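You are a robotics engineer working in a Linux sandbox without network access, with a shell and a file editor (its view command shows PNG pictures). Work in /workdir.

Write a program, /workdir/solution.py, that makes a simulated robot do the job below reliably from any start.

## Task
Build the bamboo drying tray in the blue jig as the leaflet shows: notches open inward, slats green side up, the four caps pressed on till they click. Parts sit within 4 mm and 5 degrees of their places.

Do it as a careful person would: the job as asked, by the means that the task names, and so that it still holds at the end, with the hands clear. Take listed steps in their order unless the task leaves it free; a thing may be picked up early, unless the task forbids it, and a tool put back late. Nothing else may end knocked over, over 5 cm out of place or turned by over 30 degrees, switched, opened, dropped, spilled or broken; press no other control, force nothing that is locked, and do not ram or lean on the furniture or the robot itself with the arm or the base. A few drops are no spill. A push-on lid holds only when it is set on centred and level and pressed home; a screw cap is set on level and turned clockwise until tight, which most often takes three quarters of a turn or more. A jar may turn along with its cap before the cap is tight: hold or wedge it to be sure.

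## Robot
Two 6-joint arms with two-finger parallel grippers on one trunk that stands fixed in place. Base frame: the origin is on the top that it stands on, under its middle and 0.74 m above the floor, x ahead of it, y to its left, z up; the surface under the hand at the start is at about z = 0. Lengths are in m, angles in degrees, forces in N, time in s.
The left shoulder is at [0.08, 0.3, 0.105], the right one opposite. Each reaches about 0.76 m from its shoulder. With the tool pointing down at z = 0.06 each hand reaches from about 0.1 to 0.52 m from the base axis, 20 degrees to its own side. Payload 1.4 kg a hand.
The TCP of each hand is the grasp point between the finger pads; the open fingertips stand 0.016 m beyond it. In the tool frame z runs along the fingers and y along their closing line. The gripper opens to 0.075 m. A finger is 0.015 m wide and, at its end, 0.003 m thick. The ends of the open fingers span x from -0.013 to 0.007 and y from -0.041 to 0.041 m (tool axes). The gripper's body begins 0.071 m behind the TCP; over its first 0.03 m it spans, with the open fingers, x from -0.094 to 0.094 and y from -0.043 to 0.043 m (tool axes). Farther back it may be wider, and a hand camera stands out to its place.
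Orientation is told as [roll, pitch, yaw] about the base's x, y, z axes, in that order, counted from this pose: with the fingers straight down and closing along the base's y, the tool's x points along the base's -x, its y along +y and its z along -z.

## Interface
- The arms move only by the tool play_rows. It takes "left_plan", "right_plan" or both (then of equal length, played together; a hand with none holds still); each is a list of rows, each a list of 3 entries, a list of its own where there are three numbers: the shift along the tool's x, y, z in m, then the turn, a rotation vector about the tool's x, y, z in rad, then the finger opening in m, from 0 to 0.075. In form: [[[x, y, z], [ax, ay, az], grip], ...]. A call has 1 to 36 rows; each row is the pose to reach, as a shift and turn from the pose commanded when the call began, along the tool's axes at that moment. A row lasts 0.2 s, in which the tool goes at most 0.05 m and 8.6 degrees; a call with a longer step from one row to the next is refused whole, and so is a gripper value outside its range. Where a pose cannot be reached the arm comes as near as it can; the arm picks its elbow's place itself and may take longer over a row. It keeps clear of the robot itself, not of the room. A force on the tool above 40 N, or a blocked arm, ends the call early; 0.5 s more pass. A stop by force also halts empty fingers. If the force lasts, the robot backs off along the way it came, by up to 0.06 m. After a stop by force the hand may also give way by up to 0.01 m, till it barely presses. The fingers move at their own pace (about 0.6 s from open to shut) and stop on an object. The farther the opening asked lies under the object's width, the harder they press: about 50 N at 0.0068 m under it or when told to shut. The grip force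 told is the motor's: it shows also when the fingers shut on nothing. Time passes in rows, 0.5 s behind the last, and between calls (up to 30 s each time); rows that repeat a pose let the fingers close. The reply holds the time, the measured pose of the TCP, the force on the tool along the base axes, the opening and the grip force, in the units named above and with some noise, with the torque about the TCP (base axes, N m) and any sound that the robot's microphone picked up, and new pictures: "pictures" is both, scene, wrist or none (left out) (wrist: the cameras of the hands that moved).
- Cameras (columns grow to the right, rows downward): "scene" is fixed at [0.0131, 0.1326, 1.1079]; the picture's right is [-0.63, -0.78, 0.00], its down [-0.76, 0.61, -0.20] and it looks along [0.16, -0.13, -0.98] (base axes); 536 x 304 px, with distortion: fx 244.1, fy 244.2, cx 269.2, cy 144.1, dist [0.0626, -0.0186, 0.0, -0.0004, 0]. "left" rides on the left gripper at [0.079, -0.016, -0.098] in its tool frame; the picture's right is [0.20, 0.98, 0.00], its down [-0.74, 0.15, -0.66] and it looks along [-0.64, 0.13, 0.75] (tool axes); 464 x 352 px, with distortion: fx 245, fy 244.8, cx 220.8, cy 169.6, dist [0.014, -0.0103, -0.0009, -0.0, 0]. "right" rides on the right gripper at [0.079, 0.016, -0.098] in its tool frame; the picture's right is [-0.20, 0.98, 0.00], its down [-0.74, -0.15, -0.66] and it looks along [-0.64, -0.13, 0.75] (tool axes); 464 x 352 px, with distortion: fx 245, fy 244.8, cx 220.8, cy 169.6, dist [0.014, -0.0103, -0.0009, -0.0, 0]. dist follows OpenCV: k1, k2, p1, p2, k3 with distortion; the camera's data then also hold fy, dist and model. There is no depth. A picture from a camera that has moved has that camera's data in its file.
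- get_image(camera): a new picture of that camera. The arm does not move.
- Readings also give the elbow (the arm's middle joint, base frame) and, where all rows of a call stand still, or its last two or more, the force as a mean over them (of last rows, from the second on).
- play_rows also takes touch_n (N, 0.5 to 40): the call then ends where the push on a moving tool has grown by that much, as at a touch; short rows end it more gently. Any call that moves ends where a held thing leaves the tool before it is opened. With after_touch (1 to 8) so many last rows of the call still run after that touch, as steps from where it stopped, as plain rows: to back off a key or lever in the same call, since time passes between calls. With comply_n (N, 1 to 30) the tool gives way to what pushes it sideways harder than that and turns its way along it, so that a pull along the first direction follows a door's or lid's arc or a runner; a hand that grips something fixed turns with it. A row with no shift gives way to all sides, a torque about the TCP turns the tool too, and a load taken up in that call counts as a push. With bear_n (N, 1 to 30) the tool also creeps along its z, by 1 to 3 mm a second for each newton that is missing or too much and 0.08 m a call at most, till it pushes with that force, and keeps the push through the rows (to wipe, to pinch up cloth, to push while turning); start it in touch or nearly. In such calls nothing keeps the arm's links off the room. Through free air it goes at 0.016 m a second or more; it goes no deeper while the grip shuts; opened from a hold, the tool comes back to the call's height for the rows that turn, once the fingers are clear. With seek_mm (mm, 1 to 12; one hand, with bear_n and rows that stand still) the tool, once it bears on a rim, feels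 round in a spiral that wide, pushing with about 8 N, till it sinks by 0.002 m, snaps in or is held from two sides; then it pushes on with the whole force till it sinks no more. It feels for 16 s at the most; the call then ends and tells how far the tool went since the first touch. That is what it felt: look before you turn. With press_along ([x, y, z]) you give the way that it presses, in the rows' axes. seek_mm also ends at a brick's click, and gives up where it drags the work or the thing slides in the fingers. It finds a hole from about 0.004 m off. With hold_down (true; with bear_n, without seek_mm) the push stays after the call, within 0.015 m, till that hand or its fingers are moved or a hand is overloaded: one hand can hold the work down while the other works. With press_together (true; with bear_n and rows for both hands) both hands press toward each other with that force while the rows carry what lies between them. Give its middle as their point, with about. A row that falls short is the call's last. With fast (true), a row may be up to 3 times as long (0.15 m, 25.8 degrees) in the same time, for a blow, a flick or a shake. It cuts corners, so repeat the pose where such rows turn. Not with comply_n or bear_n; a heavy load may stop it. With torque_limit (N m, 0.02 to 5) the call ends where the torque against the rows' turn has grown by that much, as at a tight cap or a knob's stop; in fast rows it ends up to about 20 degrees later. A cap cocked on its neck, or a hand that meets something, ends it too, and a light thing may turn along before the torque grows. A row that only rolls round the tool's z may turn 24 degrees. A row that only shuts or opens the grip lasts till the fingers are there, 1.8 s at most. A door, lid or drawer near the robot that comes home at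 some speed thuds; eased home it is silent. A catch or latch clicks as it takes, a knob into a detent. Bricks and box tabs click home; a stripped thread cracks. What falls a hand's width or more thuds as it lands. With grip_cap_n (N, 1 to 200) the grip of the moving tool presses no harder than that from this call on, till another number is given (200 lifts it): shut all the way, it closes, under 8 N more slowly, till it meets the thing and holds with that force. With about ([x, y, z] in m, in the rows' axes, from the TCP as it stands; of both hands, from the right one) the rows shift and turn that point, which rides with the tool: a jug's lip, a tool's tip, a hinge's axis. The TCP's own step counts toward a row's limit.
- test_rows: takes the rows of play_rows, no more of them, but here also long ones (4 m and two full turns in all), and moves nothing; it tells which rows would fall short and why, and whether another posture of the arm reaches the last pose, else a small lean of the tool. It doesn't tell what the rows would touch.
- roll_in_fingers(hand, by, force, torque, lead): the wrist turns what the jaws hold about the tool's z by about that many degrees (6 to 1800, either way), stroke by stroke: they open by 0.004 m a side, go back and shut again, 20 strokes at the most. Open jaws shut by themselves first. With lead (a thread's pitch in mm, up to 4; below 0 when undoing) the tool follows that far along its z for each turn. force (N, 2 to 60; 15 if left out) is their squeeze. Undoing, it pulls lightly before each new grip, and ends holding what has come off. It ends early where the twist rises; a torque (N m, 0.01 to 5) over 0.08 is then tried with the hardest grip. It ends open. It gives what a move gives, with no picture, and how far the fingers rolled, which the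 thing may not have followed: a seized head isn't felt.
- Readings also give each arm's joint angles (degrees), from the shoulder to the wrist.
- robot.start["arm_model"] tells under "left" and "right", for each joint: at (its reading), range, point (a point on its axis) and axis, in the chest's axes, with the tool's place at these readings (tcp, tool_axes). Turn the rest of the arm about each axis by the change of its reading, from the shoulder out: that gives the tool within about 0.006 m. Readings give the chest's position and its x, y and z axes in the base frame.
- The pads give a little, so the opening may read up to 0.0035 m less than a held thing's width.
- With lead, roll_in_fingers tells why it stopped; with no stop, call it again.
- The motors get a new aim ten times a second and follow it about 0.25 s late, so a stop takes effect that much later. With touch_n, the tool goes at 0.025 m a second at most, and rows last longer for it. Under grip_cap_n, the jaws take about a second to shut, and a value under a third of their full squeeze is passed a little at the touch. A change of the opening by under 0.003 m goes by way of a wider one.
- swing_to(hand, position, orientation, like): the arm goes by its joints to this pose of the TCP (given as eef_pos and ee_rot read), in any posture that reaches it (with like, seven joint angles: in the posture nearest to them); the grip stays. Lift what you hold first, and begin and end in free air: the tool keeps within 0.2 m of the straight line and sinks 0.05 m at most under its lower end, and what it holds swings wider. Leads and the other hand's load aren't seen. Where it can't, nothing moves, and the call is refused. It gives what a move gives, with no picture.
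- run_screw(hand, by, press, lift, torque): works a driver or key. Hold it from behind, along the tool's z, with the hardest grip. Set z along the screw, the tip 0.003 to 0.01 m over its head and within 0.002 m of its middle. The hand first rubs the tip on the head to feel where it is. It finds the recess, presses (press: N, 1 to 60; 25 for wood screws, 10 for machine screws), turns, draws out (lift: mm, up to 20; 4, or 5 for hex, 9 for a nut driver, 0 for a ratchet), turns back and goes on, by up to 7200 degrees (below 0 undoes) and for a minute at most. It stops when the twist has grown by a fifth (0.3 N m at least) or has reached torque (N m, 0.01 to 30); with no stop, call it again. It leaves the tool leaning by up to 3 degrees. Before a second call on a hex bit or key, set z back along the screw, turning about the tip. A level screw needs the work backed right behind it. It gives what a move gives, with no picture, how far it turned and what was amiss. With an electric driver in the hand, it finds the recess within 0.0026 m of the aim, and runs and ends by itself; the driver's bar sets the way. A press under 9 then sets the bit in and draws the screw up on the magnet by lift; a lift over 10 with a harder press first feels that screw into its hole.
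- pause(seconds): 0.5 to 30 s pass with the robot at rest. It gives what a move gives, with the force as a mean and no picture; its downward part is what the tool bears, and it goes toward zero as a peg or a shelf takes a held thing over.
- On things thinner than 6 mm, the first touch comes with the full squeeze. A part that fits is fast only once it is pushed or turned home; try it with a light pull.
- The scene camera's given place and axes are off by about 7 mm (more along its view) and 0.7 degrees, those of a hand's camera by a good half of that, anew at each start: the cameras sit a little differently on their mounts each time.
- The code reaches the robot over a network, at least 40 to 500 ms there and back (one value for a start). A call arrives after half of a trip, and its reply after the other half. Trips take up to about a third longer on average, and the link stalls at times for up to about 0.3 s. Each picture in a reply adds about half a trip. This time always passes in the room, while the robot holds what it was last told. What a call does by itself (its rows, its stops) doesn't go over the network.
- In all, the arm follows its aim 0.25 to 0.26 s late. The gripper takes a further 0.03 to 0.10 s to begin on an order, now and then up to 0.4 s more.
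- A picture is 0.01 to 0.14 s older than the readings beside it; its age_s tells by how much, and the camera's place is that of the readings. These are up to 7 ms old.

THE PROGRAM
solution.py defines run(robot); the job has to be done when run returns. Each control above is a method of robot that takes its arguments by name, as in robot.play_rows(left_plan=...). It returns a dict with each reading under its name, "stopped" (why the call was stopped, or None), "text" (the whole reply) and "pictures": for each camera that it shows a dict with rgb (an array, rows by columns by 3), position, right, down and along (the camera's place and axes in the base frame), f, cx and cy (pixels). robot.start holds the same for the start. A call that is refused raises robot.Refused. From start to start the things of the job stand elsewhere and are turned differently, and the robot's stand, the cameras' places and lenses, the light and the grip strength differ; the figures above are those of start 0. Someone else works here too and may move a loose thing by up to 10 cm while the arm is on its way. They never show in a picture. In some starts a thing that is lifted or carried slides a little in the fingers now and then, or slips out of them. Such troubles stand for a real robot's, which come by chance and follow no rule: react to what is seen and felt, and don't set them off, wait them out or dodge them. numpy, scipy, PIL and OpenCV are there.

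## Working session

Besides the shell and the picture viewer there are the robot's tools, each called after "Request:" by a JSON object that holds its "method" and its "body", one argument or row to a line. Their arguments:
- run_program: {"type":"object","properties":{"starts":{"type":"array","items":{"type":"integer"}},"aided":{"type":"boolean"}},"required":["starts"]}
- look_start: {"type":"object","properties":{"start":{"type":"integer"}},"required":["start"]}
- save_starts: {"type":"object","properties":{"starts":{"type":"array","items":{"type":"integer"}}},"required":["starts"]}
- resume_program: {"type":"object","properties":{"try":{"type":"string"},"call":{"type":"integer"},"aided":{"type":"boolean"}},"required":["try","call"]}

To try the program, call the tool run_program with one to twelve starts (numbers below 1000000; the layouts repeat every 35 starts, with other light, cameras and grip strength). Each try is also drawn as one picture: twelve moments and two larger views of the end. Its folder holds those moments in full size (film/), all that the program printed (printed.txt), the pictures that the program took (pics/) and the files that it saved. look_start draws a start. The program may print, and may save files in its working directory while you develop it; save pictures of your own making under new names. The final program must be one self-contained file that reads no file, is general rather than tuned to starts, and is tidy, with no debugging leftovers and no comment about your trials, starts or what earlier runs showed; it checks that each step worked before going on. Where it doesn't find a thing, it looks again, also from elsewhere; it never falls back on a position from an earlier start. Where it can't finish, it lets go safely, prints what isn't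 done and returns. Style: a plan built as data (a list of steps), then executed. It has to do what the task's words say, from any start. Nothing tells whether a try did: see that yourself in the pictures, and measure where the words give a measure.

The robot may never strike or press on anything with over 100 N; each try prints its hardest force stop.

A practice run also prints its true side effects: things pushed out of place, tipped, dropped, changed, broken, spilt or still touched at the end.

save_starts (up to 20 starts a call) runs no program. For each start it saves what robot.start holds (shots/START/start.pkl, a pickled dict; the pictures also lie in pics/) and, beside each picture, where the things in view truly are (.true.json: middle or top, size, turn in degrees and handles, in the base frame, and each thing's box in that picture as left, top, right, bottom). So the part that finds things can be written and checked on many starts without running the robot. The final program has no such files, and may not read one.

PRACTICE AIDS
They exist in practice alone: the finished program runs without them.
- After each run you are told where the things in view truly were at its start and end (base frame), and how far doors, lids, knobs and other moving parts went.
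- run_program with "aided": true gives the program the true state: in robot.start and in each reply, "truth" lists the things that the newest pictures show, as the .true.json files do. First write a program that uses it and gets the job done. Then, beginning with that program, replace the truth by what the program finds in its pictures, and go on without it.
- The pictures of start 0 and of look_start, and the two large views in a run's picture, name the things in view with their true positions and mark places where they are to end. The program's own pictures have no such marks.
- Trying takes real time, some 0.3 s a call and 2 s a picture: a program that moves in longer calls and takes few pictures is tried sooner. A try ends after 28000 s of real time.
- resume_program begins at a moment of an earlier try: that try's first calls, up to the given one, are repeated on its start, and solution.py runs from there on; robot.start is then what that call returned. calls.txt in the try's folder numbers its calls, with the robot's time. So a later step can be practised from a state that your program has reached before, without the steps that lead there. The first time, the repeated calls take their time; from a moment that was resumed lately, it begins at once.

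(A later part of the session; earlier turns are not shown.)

View /workdir/tmp/a.png

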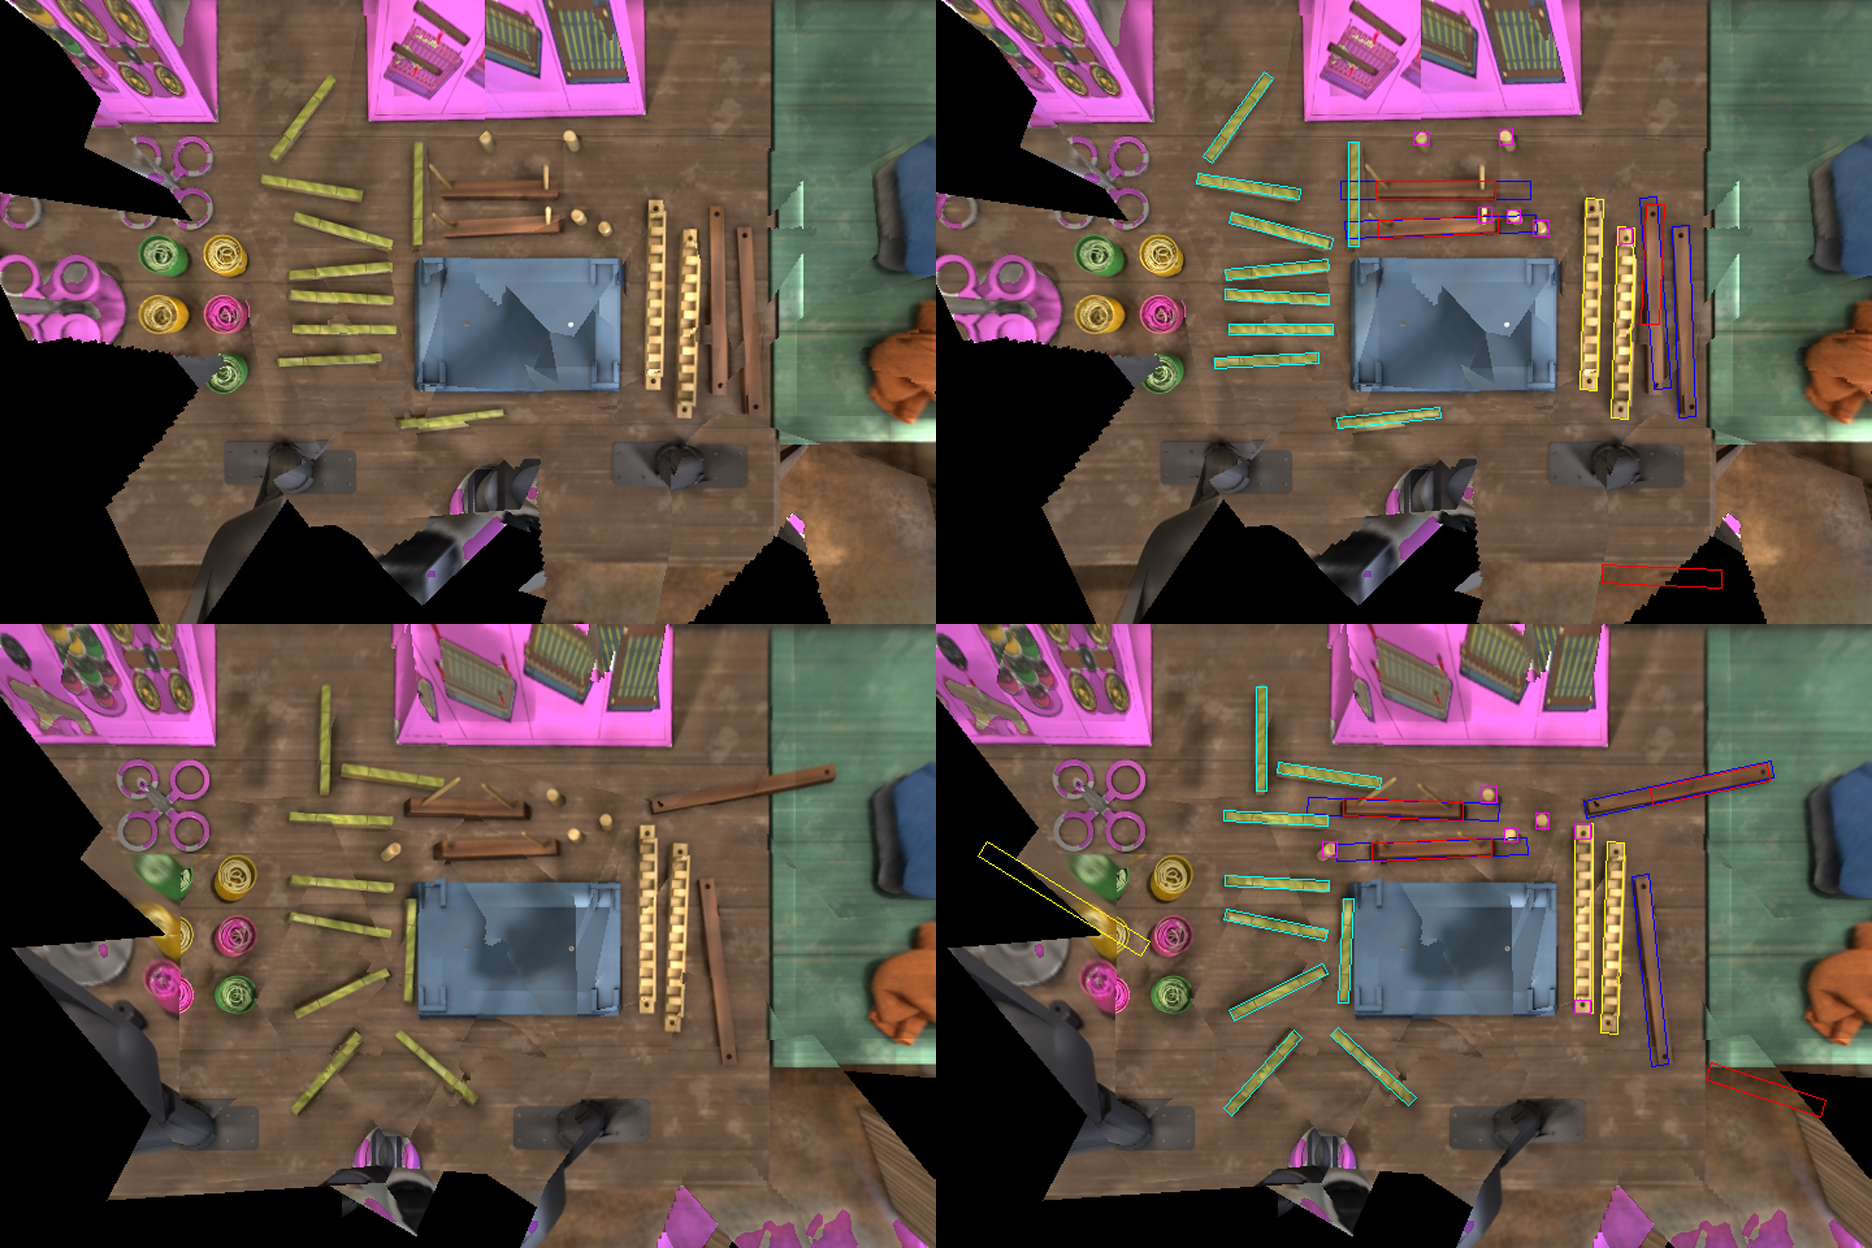

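```bash
cd /workdir; ls; ls dev src runs; wc -l src/*.py
```

```text
dev
pics
runs
shots
solution.py
src
start0
tmp
dev:
__pycache__
aik.py
cal1.py
cal2.py
cal3.pkl
cal3.py
cal4.pkl
cal4.py
cal5.py
cal6.py
cal7.pkl
cal7.py
core.py
exp1.py
fake.py
finger.pkl
fr.py
fr2.py
kin.py
make.py
mont.py
ov0.py
rect.py
rect2.py
replay.py
shapes.py
show.py
t1.py
t2.py
t3.py
t4.py
vis.py
wrap.py

runs:
002_start1
004_start1
005_start1
006_start1
006_start13
006_start4
007_start1
007_start4
008_start1
009_start0
009_start20
009_start4
010_start0
010_start2
010_start4
011_start2
011_start4

src:
a_geometry.py
b_shapes.py
c_picture.py
d_belief.py
e_chart.py
f_room.py
g_hand.py
h_eyes.py
i_job.py
  122 src/a_geometry.py
   95 src/b_shapes.py
  165 src/c_picture.py
  223 src/d_belief.py
  139 src/e_chart.py
  222 src/f_room.py
  131 src/g_hand.py
  232 src/h_eyes.py
  219 src/i_job.py
 1548 total
```

```bash
cd /workdir; cat src/a_geometry.py src/b_shapes.py src/c_picture.py
```

```text
"""Builds the bamboo drying tray in the blue jig.

Everything is reckoned in the jig's frame: origin on the table under its middle, x along the battens,
y along the rails.  One Kalman filter holds the poses of the parts and the errors of both arms and their
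cameras; each picture corrects it by fitting the edges of the known shapes.  The job is a list of steps
(make_plan), each of which is carried out, looked at, and done again if it did not work.
"""
from dataclasses import dataclass, field
from itertools import product

import cv2
import numpy as np
from scipy.linalg import block_diag
from scipy.spatial import ConvexHull
from scipy.spatial.transform import Rotation

MM, DEG = 0.001, np.pi / 180
UP = np.array([0.0, 0.0, 1.0])
TOOL_DOWN = np.diag([-1.0, 1.0, -1.0])


# ---------------------------------------------------------------- poses

def turn(vector):
    return cv2.Rodrigues(np.asarray(vector, float))[0]


def pose(position=(0, 0, 0), axes=np.eye(3)):
    T = np.eye(4)
    T[:3, :3], T[:3, 3] = axes, position
    return T


def flat(x, y, yaw, z=0.0):
    return pose((x, y, z), turn((0, 0, yaw)))


HALF_TURN = flat(0, 0, np.pi)


def inverse(T):
    return pose(-T[:3, :3].T @ T[:3, 3], T[:3, :3].T)


def apply(T, points):
    return np.asarray(points) @ np.swapaxes(T[..., :3, :3], -1, -2) + T[..., None, :3, 3]


def nudged(T, step):
    """The pose shifted by step[:3] and turned about its own origin by step[3:]."""
    return pose(T[:3, 3] + step[:3], turn(step[3:]) @ T[:3, :3])


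def step_to(A, B):
    return np.r_[B[:3, 3] - A[:3, 3], Rotation.from_matrix(B[:3, :3] @ A[:3, :3].T).as_rotvec()]


def raised(T, height):
    return pose((0, 0, height)) @ T


def yaw_of(T):
    return np.arctan2(T[1, 0], T[0, 0])


def twists(origin, axes=np.eye(3)):
    """Columns: the twists, about the world's origin, of shifts along and turns about these axes."""
    return np.block([[axes, np.cross(origin, axes.T).T], [np.zeros((3, 3)), axes]])


def spread(*deviations):
    return np.diag(np.hstack(deviations) ** 2)


# ---------------------------------------------------------------- the arm's kinematics (base frame)

SHOULDER = {"left": np.array([0.06, 0.3, 0.105]), "right": np.array([0.06, -0.3, 0.105])}
OFFSET, UPPER_ARM, FOREARM, WRIST, BEND = 0.02, 0.2641, 0.2522, 0.0739, 13.75 * DEG
TCP_FROM_WRIST = np.array([0.0439, 0.0, 0.1663])
TRUNK = np.array([[0, 0, 0], [0, 0, 0.08], [-0.15, 0, 0.7]])
LIMITS = np.array([[-148, 148], [-88, 118], [2, 175], [-88, 88], [-88, 88], [-118, 118]]) * DEG


def forward(side, q):
    """The tool's pose at these joint angles, with a point on and the direction of each joint's axis."""
    out, across = np.array([np.cos(q[0]), np.sin(q[0]), 0]), np.array([-np.sin(q[0]), np.cos(q[0]), 0])
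    upper, fore, link, x0 = (out * np.sin(a) + UP * np.cos(a) for a in
                             (q[1], q[1] + q[2] - BEND, q[1:4].sum(), q[1:4].sum() + np.pi / 2))
    points = np.cumsum([SHOULDER[side], OFFSET * out, UPPER_ARM * upper, FOREARM * fore, WRIST * link, 0 * UP], 0)
    z = link * np.cos(q[4]) + across * np.sin(q[4])
    y0 = across * np.cos(q[4]) - link * np.sin(q[4])
    axes = np.array([x0 * np.cos(q[5]) + y0 * np.sin(q[5]), y0 * np.cos(q[5]) - x0 * np.sin(q[5]), z]).T
    return pose(points[5] + axes @ TCP_FROM_WRIST, axes), points, np.array([UP, across, across, across, -x0, z])


def joints_for(side, T):
    """Joint angles for tool poses, and how far the elbow stays bent (below zero: out of reach)."""
    x, z = T[..., :3, 0], T[..., :3, 2]
    wrist = T[..., :3, 3] - T[..., :3, :3] @ TCP_FROM_WRIST - SHOULDER[side]
    swing = np.arctan2(wrist[..., 1], wrist[..., 0])
    c, s = np.cos(swing), np.sin(swing)
    pitch = np.arctan2(c * z[..., 0] + s * z[..., 1], z[..., 2]) % (2 * np.pi)
    r = np.hypot(wrist[..., 0], wrist[..., 1]) - OFFSET - WRIST * np.sin(pitch)
    h = wrist[..., 2] - WRIST * np.cos(pitch)
    k = (r * r + h * h - UPPER_ARM ** 2 - FOREARM ** 2) / (2 * UPPER_ARM * FOREARM)
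    elbow = np.arccos(np.clip(k, -1, 1))
    lift = np.arctan2(r, h) - np.arctan2(FOREARM * np.sin(elbow), UPPER_ARM + FOREARM * np.cos(elbow))
    x0 = np.stack([c * np.cos(pitch), s * np.cos(pitch), -np.sin(pitch)], -1)
    lean = np.arcsin(np.clip(c * z[..., 1] - s * z[..., 0], -1, 1))
    roll = np.arctan2((np.cross(x0, x) * z).sum(-1), (x0 * x).sum(-1))
    q = np.stack([swing, lift, elbow + BEND, pitch - lift - elbow - BEND, lean, roll], -1)
    return q, np.where(k < 1, elbow, 1 - k)


def trunk_distance(side, q):
    """How far the arm stays from the trunk's axis, seen from above."""
    foot, out = SHOULDER[side][:2], np.stack([np.cos(q[..., 0]), np.sin(q[..., 0])], -1)
    reach = OFFSET + UPPER_ARM * np.sin(q[..., 1]) + FOREARM * np.sin(q[..., 1] + q[..., 2] - BEND)
    reach = reach + WRIST * np.maximum(np.sin(q[..., 1:4].sum(-1)), 0)
    return np.linalg.norm(foot + np.minimum(np.maximum(-out @ foot, 0), reach)[..., None] * out, axis=-1)


# ---------------------------------------------------------------- shapes

TABLE, BLUE, BROWN, WOOD, GREEN, PITH, HOLE, HAND = range(8)
# Colours as (log brightness, red against green, yellow against blue).
PAINT = np.array([[0, 0, 0], [0.2, -0.41, -0.58], [-0.08, 0.14, 0.17], [0.47, -0.02, 0.18], [0.39, -0.21, 0.36],
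                  [0.5, -0.01, 0.12], [-0.9, 0.08, 0.25], [-0.55, -0.16, -0.25]]) + [4.55, 0.22, 0.34]
PIN_X, PIN_Y, PITCH = 0.072, 0.132, 0.027
JIG_TOP, BATTEN_TOP, NOTCH_FLOOR, PIN_TOP = 0.012, 0.014, 0.010, 0.055
SIZE = {"jig": (0.204, 0.31, 0.012), "batten": (0.18, 0.024, 0.014), "rail": (0.29, 0.022, 0.018),
        "strip": (0.29, 0.022, 0.009), "slat": (0.156, 0.013, 0.010), "cap": (0.018, 0.018, 0.019)}
COUNT = {"jig": 1, "batten": 2, "rail": 2, "slat": 9, "strip": 2, "cap": 4}
TOP_PAINT = {"jig": BLUE, "batten": BROWN, "rail": WOOD, "strip": BROWN, "slat": GREEN, "cap": WOOD}


class Solid:
    """The convex hull of some points, in one colour."""

    def __init__(self, points, paint):
        points = np.asarray(points, float)
        hull = ConvexHull(points)
        _, first, face = np.unique(hull.equations.round(6), axis=0, return_index=True, return_inverse=True)
        face = face.ravel()
        self.paint, self.corners, self.planes = paint, points[hull.vertices], hull.equations[first]
        self.edges = [(*points[np.delete(hull.simplices[i], k)], *self.planes[[face[i], face[j]], :3])
                      for (i, k), j in np.ndenumerate(hull.neighbors) if j > i and face[i] != face[j]]


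class Shape:
    """Solids, with samples along their edges: point, step to the next, and the normals of both faces."""

    def __init__(self, solids):
        self.solids, rows = solids, []
        for a, b, n1, n2 in (edge for solid in solids for edge in solid.edges):
            length = np.linalg.norm(b - a)
            count = int(max(length / (1.5 * MM), length > 0.4 * MM))
            rows += [np.r_[a + (b - a) * (i + 0.5) / count, (b - a) / count, n1, n2] for i in range(count)]
        self.samples = np.array(rows)


def box(x, y, z, paint, chamfer=0.0):
    x, y = sorted(x), sorted(y)
    levels = (z[0], 0), (z[1] - chamfer, 0), (z[1], chamfer)
    return Solid([(u, v, h) for h, cut in levels for u in (x[0] + cut, x[1] - cut) for v in y], paint)


def bar(half_length, half_width, bottom, top, paint):
    return box((-half_length, half_length), (-half_width, half_width), (bottom, top), paint)


def lathe(x, profile, paint):
    angles = np.arange(20) * np.pi / 10
    return Solid([(x + r * np.cos(a), r * np.sin(a), z) for r, z in profile for a in angles], paint)


def part_shapes():
    """Each part about the middle of its underside, lying along x; a rail's notches open toward +y."""
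    def holes(top):
        return [lathe(x, [(0.0039, top - MM), (0.0039, top + 2e-5)], HOLE) for x in (-PIN_Y, PIN_Y)]

    teeth = [box((max((k - 5) * PITCH + 0.0071, -0.123), min((k - 4) * PITCH - 0.0071, 0.123)), (-0.007, 0.011),
                 (0.0102, 0.0183), WOOD, chamfer=0.0018) for k in range(10)]
    wall = box((-0.123, 0.123), (-0.011, -0.007), (0.0102, 0.0183), WOOD)
    pins = [lathe(x, [(0.003, BATTEN_TOP), (0.003, 0.052), (0.0022, PIN_TOP)], WOOD) for x in (-PIN_X, PIN_X)]
    pockets = []
    for s, y in product((-1, 1), (-PIN_Y, PIN_Y)):
        pockets.append(box((s * 0.0921, s * 0.0997), (y - 0.0204, y + 0.0204), (JIG_TOP, 0.0182), BLUE))
        pockets += [box((s * 0.0605, s * 0.0921), (y + t * 0.0128, y + t * 0.0204), (JIG_TOP, 0.0182), BLUE)
                    for t in (-1, 1)]
    return {"jig": Shape([bar(0.1017, 0.1548, 0, JIG_TOP, BLUE)] + pockets),
            "batten": Shape([bar(0.0897, 0.0118, 0, BATTEN_TOP, BROWN)] + pins),
            "rail": Shape([bar(0.1449, 0.011, 0, 0.0102, WOOD), wall] + teeth + holes(0.0102)),
            "strip": Shape([bar(0.1448, 0.0109, 0, 0.0092, BROWN)] + holes(0.0092)),
            "slat": Shape([bar(0.0781, 0.0065, 0, 0.0094, PITH), bar(0.0781, 0.0065, 0.0094, 0.0098, GREEN)]),
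            "cap": Shape([lathe(0, [(0.0089, 0), (0.0089, 0.0165), (0.0075, 0.0187)], WOOD)])}


# A finger's sections in the tool frame: z, its span in x, its inner and outer face from the jaw.
FINGER = np.array([[14.9, -5.7, 6.5, -0.3, 2.4], [-12, -29.4, 7, 0.6, 6.9],
                   [-53.2, -66.9, 5.1, 3.4, 25.8], [-63, -80, 5.1, 3.4, 24.5]]) * MM


def finger_shape(sign, has_plate):
    solids = [Solid([(x, sign * y, s[0]) for s in FINGER[k:k + 2] for x in s[1:3] for y in s[3:]], HAND)
              for k in range(3)]
    if has_plate:
        return Shape(solids + [box((-0.02, 0.005), (-sign * 0.0342, sign * 0.0255), (-0.085, -0.0623), HAND)])
    return Shape(solids + [box((-0.09, 0), (sign * 0.002, sign * 0.0255), (-0.085, -0.0625), HAND)])


SHAPES = part_shapes()
FINGERS = {"left": (finger_shape(1, True), finger_shape(-1, False)),
           "right": (finger_shape(1, False), finger_shape(-1, True))}
PALM = Shape([box((-0.07, 0.002), (-0.042, 0.042), (-0.15, -0.069), HAND)])


# ---------------------------------------------------------------- pictures

def colours(rgb):
    return np.log(rgb + 6.0) @ np.array([[0.3, 0.5, 0.2], [1, -1, 0], [0.5, 0.5, -1]]).T


class Picture:
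    """A picture with its lens and the place of its camera."""

    def __init__(self, data):
        self.image = cv2.GaussianBlur(np.asarray(data["rgb"], np.float32), (0, 0), 0.5)
        self.size = np.array(self.image.shape[1::-1])
        self.focal = np.array([data["f"], data.get("fy", data["f"])])
        self.centre = np.array([data["cx"], data["cy"]])
        self.lens = np.array(data.get("dist", np.zeros(5)), float)
        u, _, v = np.linalg.svd(np.array([data["right"], data["down"], data["along"]], float).T)
        self.pose = pose(data["position"], u @ v)
        self.tint = np.zeros(3)

    def distort(self, x):
        k1, k2, p1, p2, k3 = self.lens
        a, b = x[..., :1], x[..., 1:]
        r2 = np.minimum(a * a + b * b, 2.5)
        skew = np.concatenate([2 * p1 * a * b + p2 * (r2 + 2 * a * a), p1 * (r2 + 2 * b * b) + 2 * p2 * a * b], -1)
        return x * (1 + r2 * (k1 + r2 * (k2 + r2 * k3))) + skew

    def local(self, points):
        return (points - self.pose[:3, 3]) @ self.pose[:3, :3]

    def pixels(self, local):
        return self.distort(local[..., :2] / np.maximum(local[..., 2:], 1e-3)) * self.focal + self.centre

    def rays(self, pixels):
        x = seen = (pixels - self.centre) / self.focal
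        for _ in range(5):
            x = x + seen - self.distort(x)
        return np.concatenate([x, np.ones_like(x[..., :1])], -1)

    def sample(self, pixels):
        return cv2.remap(self.image, pixels.astype(np.float32), None, cv2.INTER_LINEAR, borderMode=cv2.BORDER_REPLICATE)

    def cast(self, bodies, rays):
        """What each ray meets: the inverse of its depth, its paint, its normal's z and the body's number."""
        to_camera, axes = inverse(self.pose), self.pose[:3, :3]
        near = np.maximum(-(rays @ axes[2]) / self.pose[2, 3], 0)
        paint, facing, who = np.full(len(rays), TABLE), np.ones(len(rays)), np.full(len(rays), -1)
        x, y = rays[:, 0].copy(), rays[:, 1].copy()
        for number, (shape, T) in enumerate(bodies):
            M = to_camera @ T
            for solid in shape.solids:
                corners = apply(M, solid.corners)
                if corners[:, 2].max() < 0.01:
                    continue
                i = np.arange(len(rays))
                if corners[:, 2].min() > 0.01:
                    outline = corners[:, :2] / corners[:, 2:]
                    low, high = outline.min(0), outline.max(0)
                    i = i[(x > low[0]) & (x < high[0]) & (y > low[1]) & (y < high[1])]
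                normals = solid.planes[:, :3] @ M[:3, :3].T
                reach = normals @ M[:3, 3] - solid.planes[:, 3]
                front = reach < 0
                if not len(i) or not front.any():
                    continue
                crossing = rays[i] @ (normals / reach[:, None]).T
                entry = crossing[:, front].min(1)
                hit = (entry > crossing[:, ~front].max(1)) & (entry > near[i] - 1e-9)
                i = i[hit]
                near[i], paint[i], who[i] = entry[hit], solid.paint, number
                facing[i] = (normals[front] @ axes[2])[crossing[hit][:, front].argmin(1)]
        return near, paint, facing, who

    def balance(self, bodies):
        """Estimates the colour cast from what ought to be in view."""
        pixels = np.mgrid[6:self.size[0]:12, 6:self.size[1]:12].reshape(2, -1).T.astype(float)
        near, paint, _, _ = self.cast(bodies, self.rays(pixels))
        off = colours(self.sample(pixels[None])[0]) - PAINT[paint]
        usable = (paint != HAND) & (near > np.median(near[paint != HAND]) * 0.7)
        for width in (0.35, 0.2, 0.12):
            close = usable & (np.abs(off - self.tint)[:, 1:].max(1) < width)
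            if close.sum() > 15:
                self.tint = np.median(off[close], 0)


class Edges:
    """Samples of the edges that some bodies ought to show, and the like edges that the picture has nearby."""

    def __init__(self, picture, bodies, wanted):
        self.picture = picture
        rows = np.vstack([self.outline(number, *bodies[number]) for number in wanted])
        body, local, normal = rows[:, 0].astype(int), rows[:, 4:7], rows[:, 9:]
        rays, aside = local / local[:, 2:], np.c_[normal / picture.focal, np.zeros(len(rows))]
        probes = picture.cast(bodies, np.vstack([rays + s * aside for s in (-0.25, 0.25, -1.6, 1.6)]))
        near, paint, facing, who = (a.reshape(4, -1) for a in probes)
        depth = 1 / np.maximum(near, 1e-3)
        shade = 0.72 * (1 - np.abs(facing)) * (paint < HOLE) + 0.2 * (depth > local[:, 2] * 1.02 + 3 * MM)
        expected = PAINT[paint] - shade[..., None] * [1, 0, 0]
        contrast, flank_a, flank_b = np.linalg.norm((expected[[1, 2, 3]] - expected[[0, 0, 1]]) * [1, 3, 3], axis=2)
        own = (who[:2] == body).any(0) & (np.abs(depth[:2].min(0) - local[:, 2]) < 0.4 * MM + 0.012 * local[:, 2])
        finger = np.array([shape.solids[0].paint == HAND for shape, _ in bodies])[body]
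        keep = own & (contrast > 0.17) & (flank_a + flank_b < 0.35 * contrast) & (local[:, 2] < 0.5)
        keep &= np.where(finger, rows[:, 3] > -0.0628, (paint != HAND).all(0))
        self.body, self.point, self.pixel, self.normal = body[keep], rows[keep, 1:4], rows[keep, 7:9], normal[keep]
        self.paint, self.expected = paint[:2, keep], expected[:2, keep]
        self.place = self.quality = None

    def outline(self, number, shape, T):
        picture, samples = self.picture, shape.samples
        M = inverse(picture.pose) @ T
        local, to_eye = apply(M, samples[:, :3]), inverse(M)[:3, 3] - samples[:, :3]
        front1, front2 = (samples[:, 6:9] * to_eye).sum(1) > 0, (samples[:, 9:] * to_eye).sum(1) > 0
        sharp = (samples[:, 6:9] * samples[:, 9:]).sum(1) < 0.8
        pixel = picture.pixels(local)
        i = np.flatnonzero(((front1 != front2) | (front1 & front2 & sharp)) & (local[:, 2] > 0.03)
                           & (pixel > 3).all(1) & (pixel < picture.size - 4).all(1))
        along = picture.pixels(local[i] + samples[i, 3:6] @ M[:3, :3].T) - pixel[i]
        length = np.linalg.norm(along, axis=1) + 1e-9
        spaced = np.diff(np.floor(np.cumsum(np.minimum(length / 2.5, 1))), prepend=0) > 0
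        i, along = i[spaced], along[spaced] / length[spaced, None]
        return np.c_[np.full(len(i), number), samples[i, :3], local[i], pixel[i], -along[:, 1], along[:, 0]]

    def search(self, reach):
        """Finds the best few edges across each sample, judged by the colours on their two sides."""
        offsets = np.arange(-reach - 3, reach + 3.01, 0.5)
        line = self.pixel[:, None] + offsets[:, None] * self.normal[:, None]
        along = (self.normal[:, ::-1] * [1, -1])[:, None]
        rgb = sum(self.picture.sample(line + a * along) for a in (-1, 0, 1)) / 3
        slope = rgb[:, 7:-5] - rgb[:, 5:-7]
        grey = slope.mean(2, keepdims=True)
        strength = np.sqrt(grey[..., 0] ** 2 + 3 * ((slope - grey) ** 2).sum(2))
        sides = colours((rgb[:, 1:-11] + rgb[:, 3:-9]) / 2), colours((rgb[:, 9:-3] + rgb[:, 11:-1]) / 2)
        dim = [1 + 1200 * np.exp(-2 * side[..., 0]) for side in sides]
        wanted, found = (self.expected[1] - self.expected[0])[:, None], sides[1] - sides[0]
        lack = np.abs(wanted[..., 0]) - found[..., 0] * np.sign(wanted[..., 0])
        cost = (lack / np.where(lack > 0, 0.5, 1.5)) ** 2 + ((found - wanted)[..., 1:] ** 2).sum(2) / (
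            (0.05 + 0.3 * np.linalg.norm(wanted[..., 1:], axis=2)) * np.maximum(*dim)) ** 2
        cost += 6 * ((self.paint[0] == self.paint[1])[:, None] & (found[..., 0] * wanted[..., 0] < 0))
        finger = (self.paint == HAND).any(0)
        cost[finger] = (np.minimum(found[..., 0] * np.sign(wanted[..., 0]) - 0.3, 0)[finger] / 0.3) ** 2
        for side, expected, paint, slack in zip(sides, self.expected, self.paint, dim):
            off = (((side - self.picture.tint - expected[:, None])[..., 1:] / [0.09, 0.16]) ** 2).sum(2) / slack ** 2
            cost += np.minimum(off, np.select([paint == TABLE, paint == HOLE], [3 * ~finger, 2], 9)[:, None])
        peak = np.pad((strength[:, 1:-1] > strength[:, :-2]) & (strength[:, 1:-1] >= strength[:, 2:]), ((0, 0), (1, 1)))
        relative = strength / (rgb[:, 6:-6].mean(2) + 15)
        quality = peak * np.exp(-cost / 4) * relative ** 2 / (relative ** 2 + 0.06 ** 2)
        i, j = np.arange(len(quality))[:, None], np.argsort(-quality, axis=1)[:, :5].clip(1, quality.shape[1] - 2)
        a, b, c = strength[i, j - 1], strength[i, j], strength[i, j + 1]
        self.place = offsets[6:-6][j] + np.clip(0.25 * (a - c) / np.minimum(a - 2 * b + c, -1e-6), -0.5, 0.5)
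        self.quality = quality[i, j]

    def measure(self, bodies):
        """How far each sample has moved across its edge (pixels), and how that changes with its body's twist."""
        T = np.array([T for _, T in bodies])[self.body]
        world = apply(T, self.point[:, None])[:, 0]
        local, scale = self.picture.local(world), self.normal * self.picture.focal
        gain = np.c_[scale, -(scale * local[:, :2]).sum(1) / local[:, 2]] / local[:, 2:] @ self.picture.pose[:3, :3].T
        return ((self.picture.pixels(local) - self.pixel) * self.normal).sum(1), np.c_[gain, np.cross(world, gain)]

    def match(self, moved, blur):
        """The way to the matching edge, and how likely it is that there is one."""
        gap = self.place - moved[:, None]
        weight = self.quality * np.exp(-0.5 * (gap / blur[:, None]) ** 2)
        total = weight.sum(1)
        return (weight * gap).sum(1) / (total + 1e-12), total / (total + 0.04)
```

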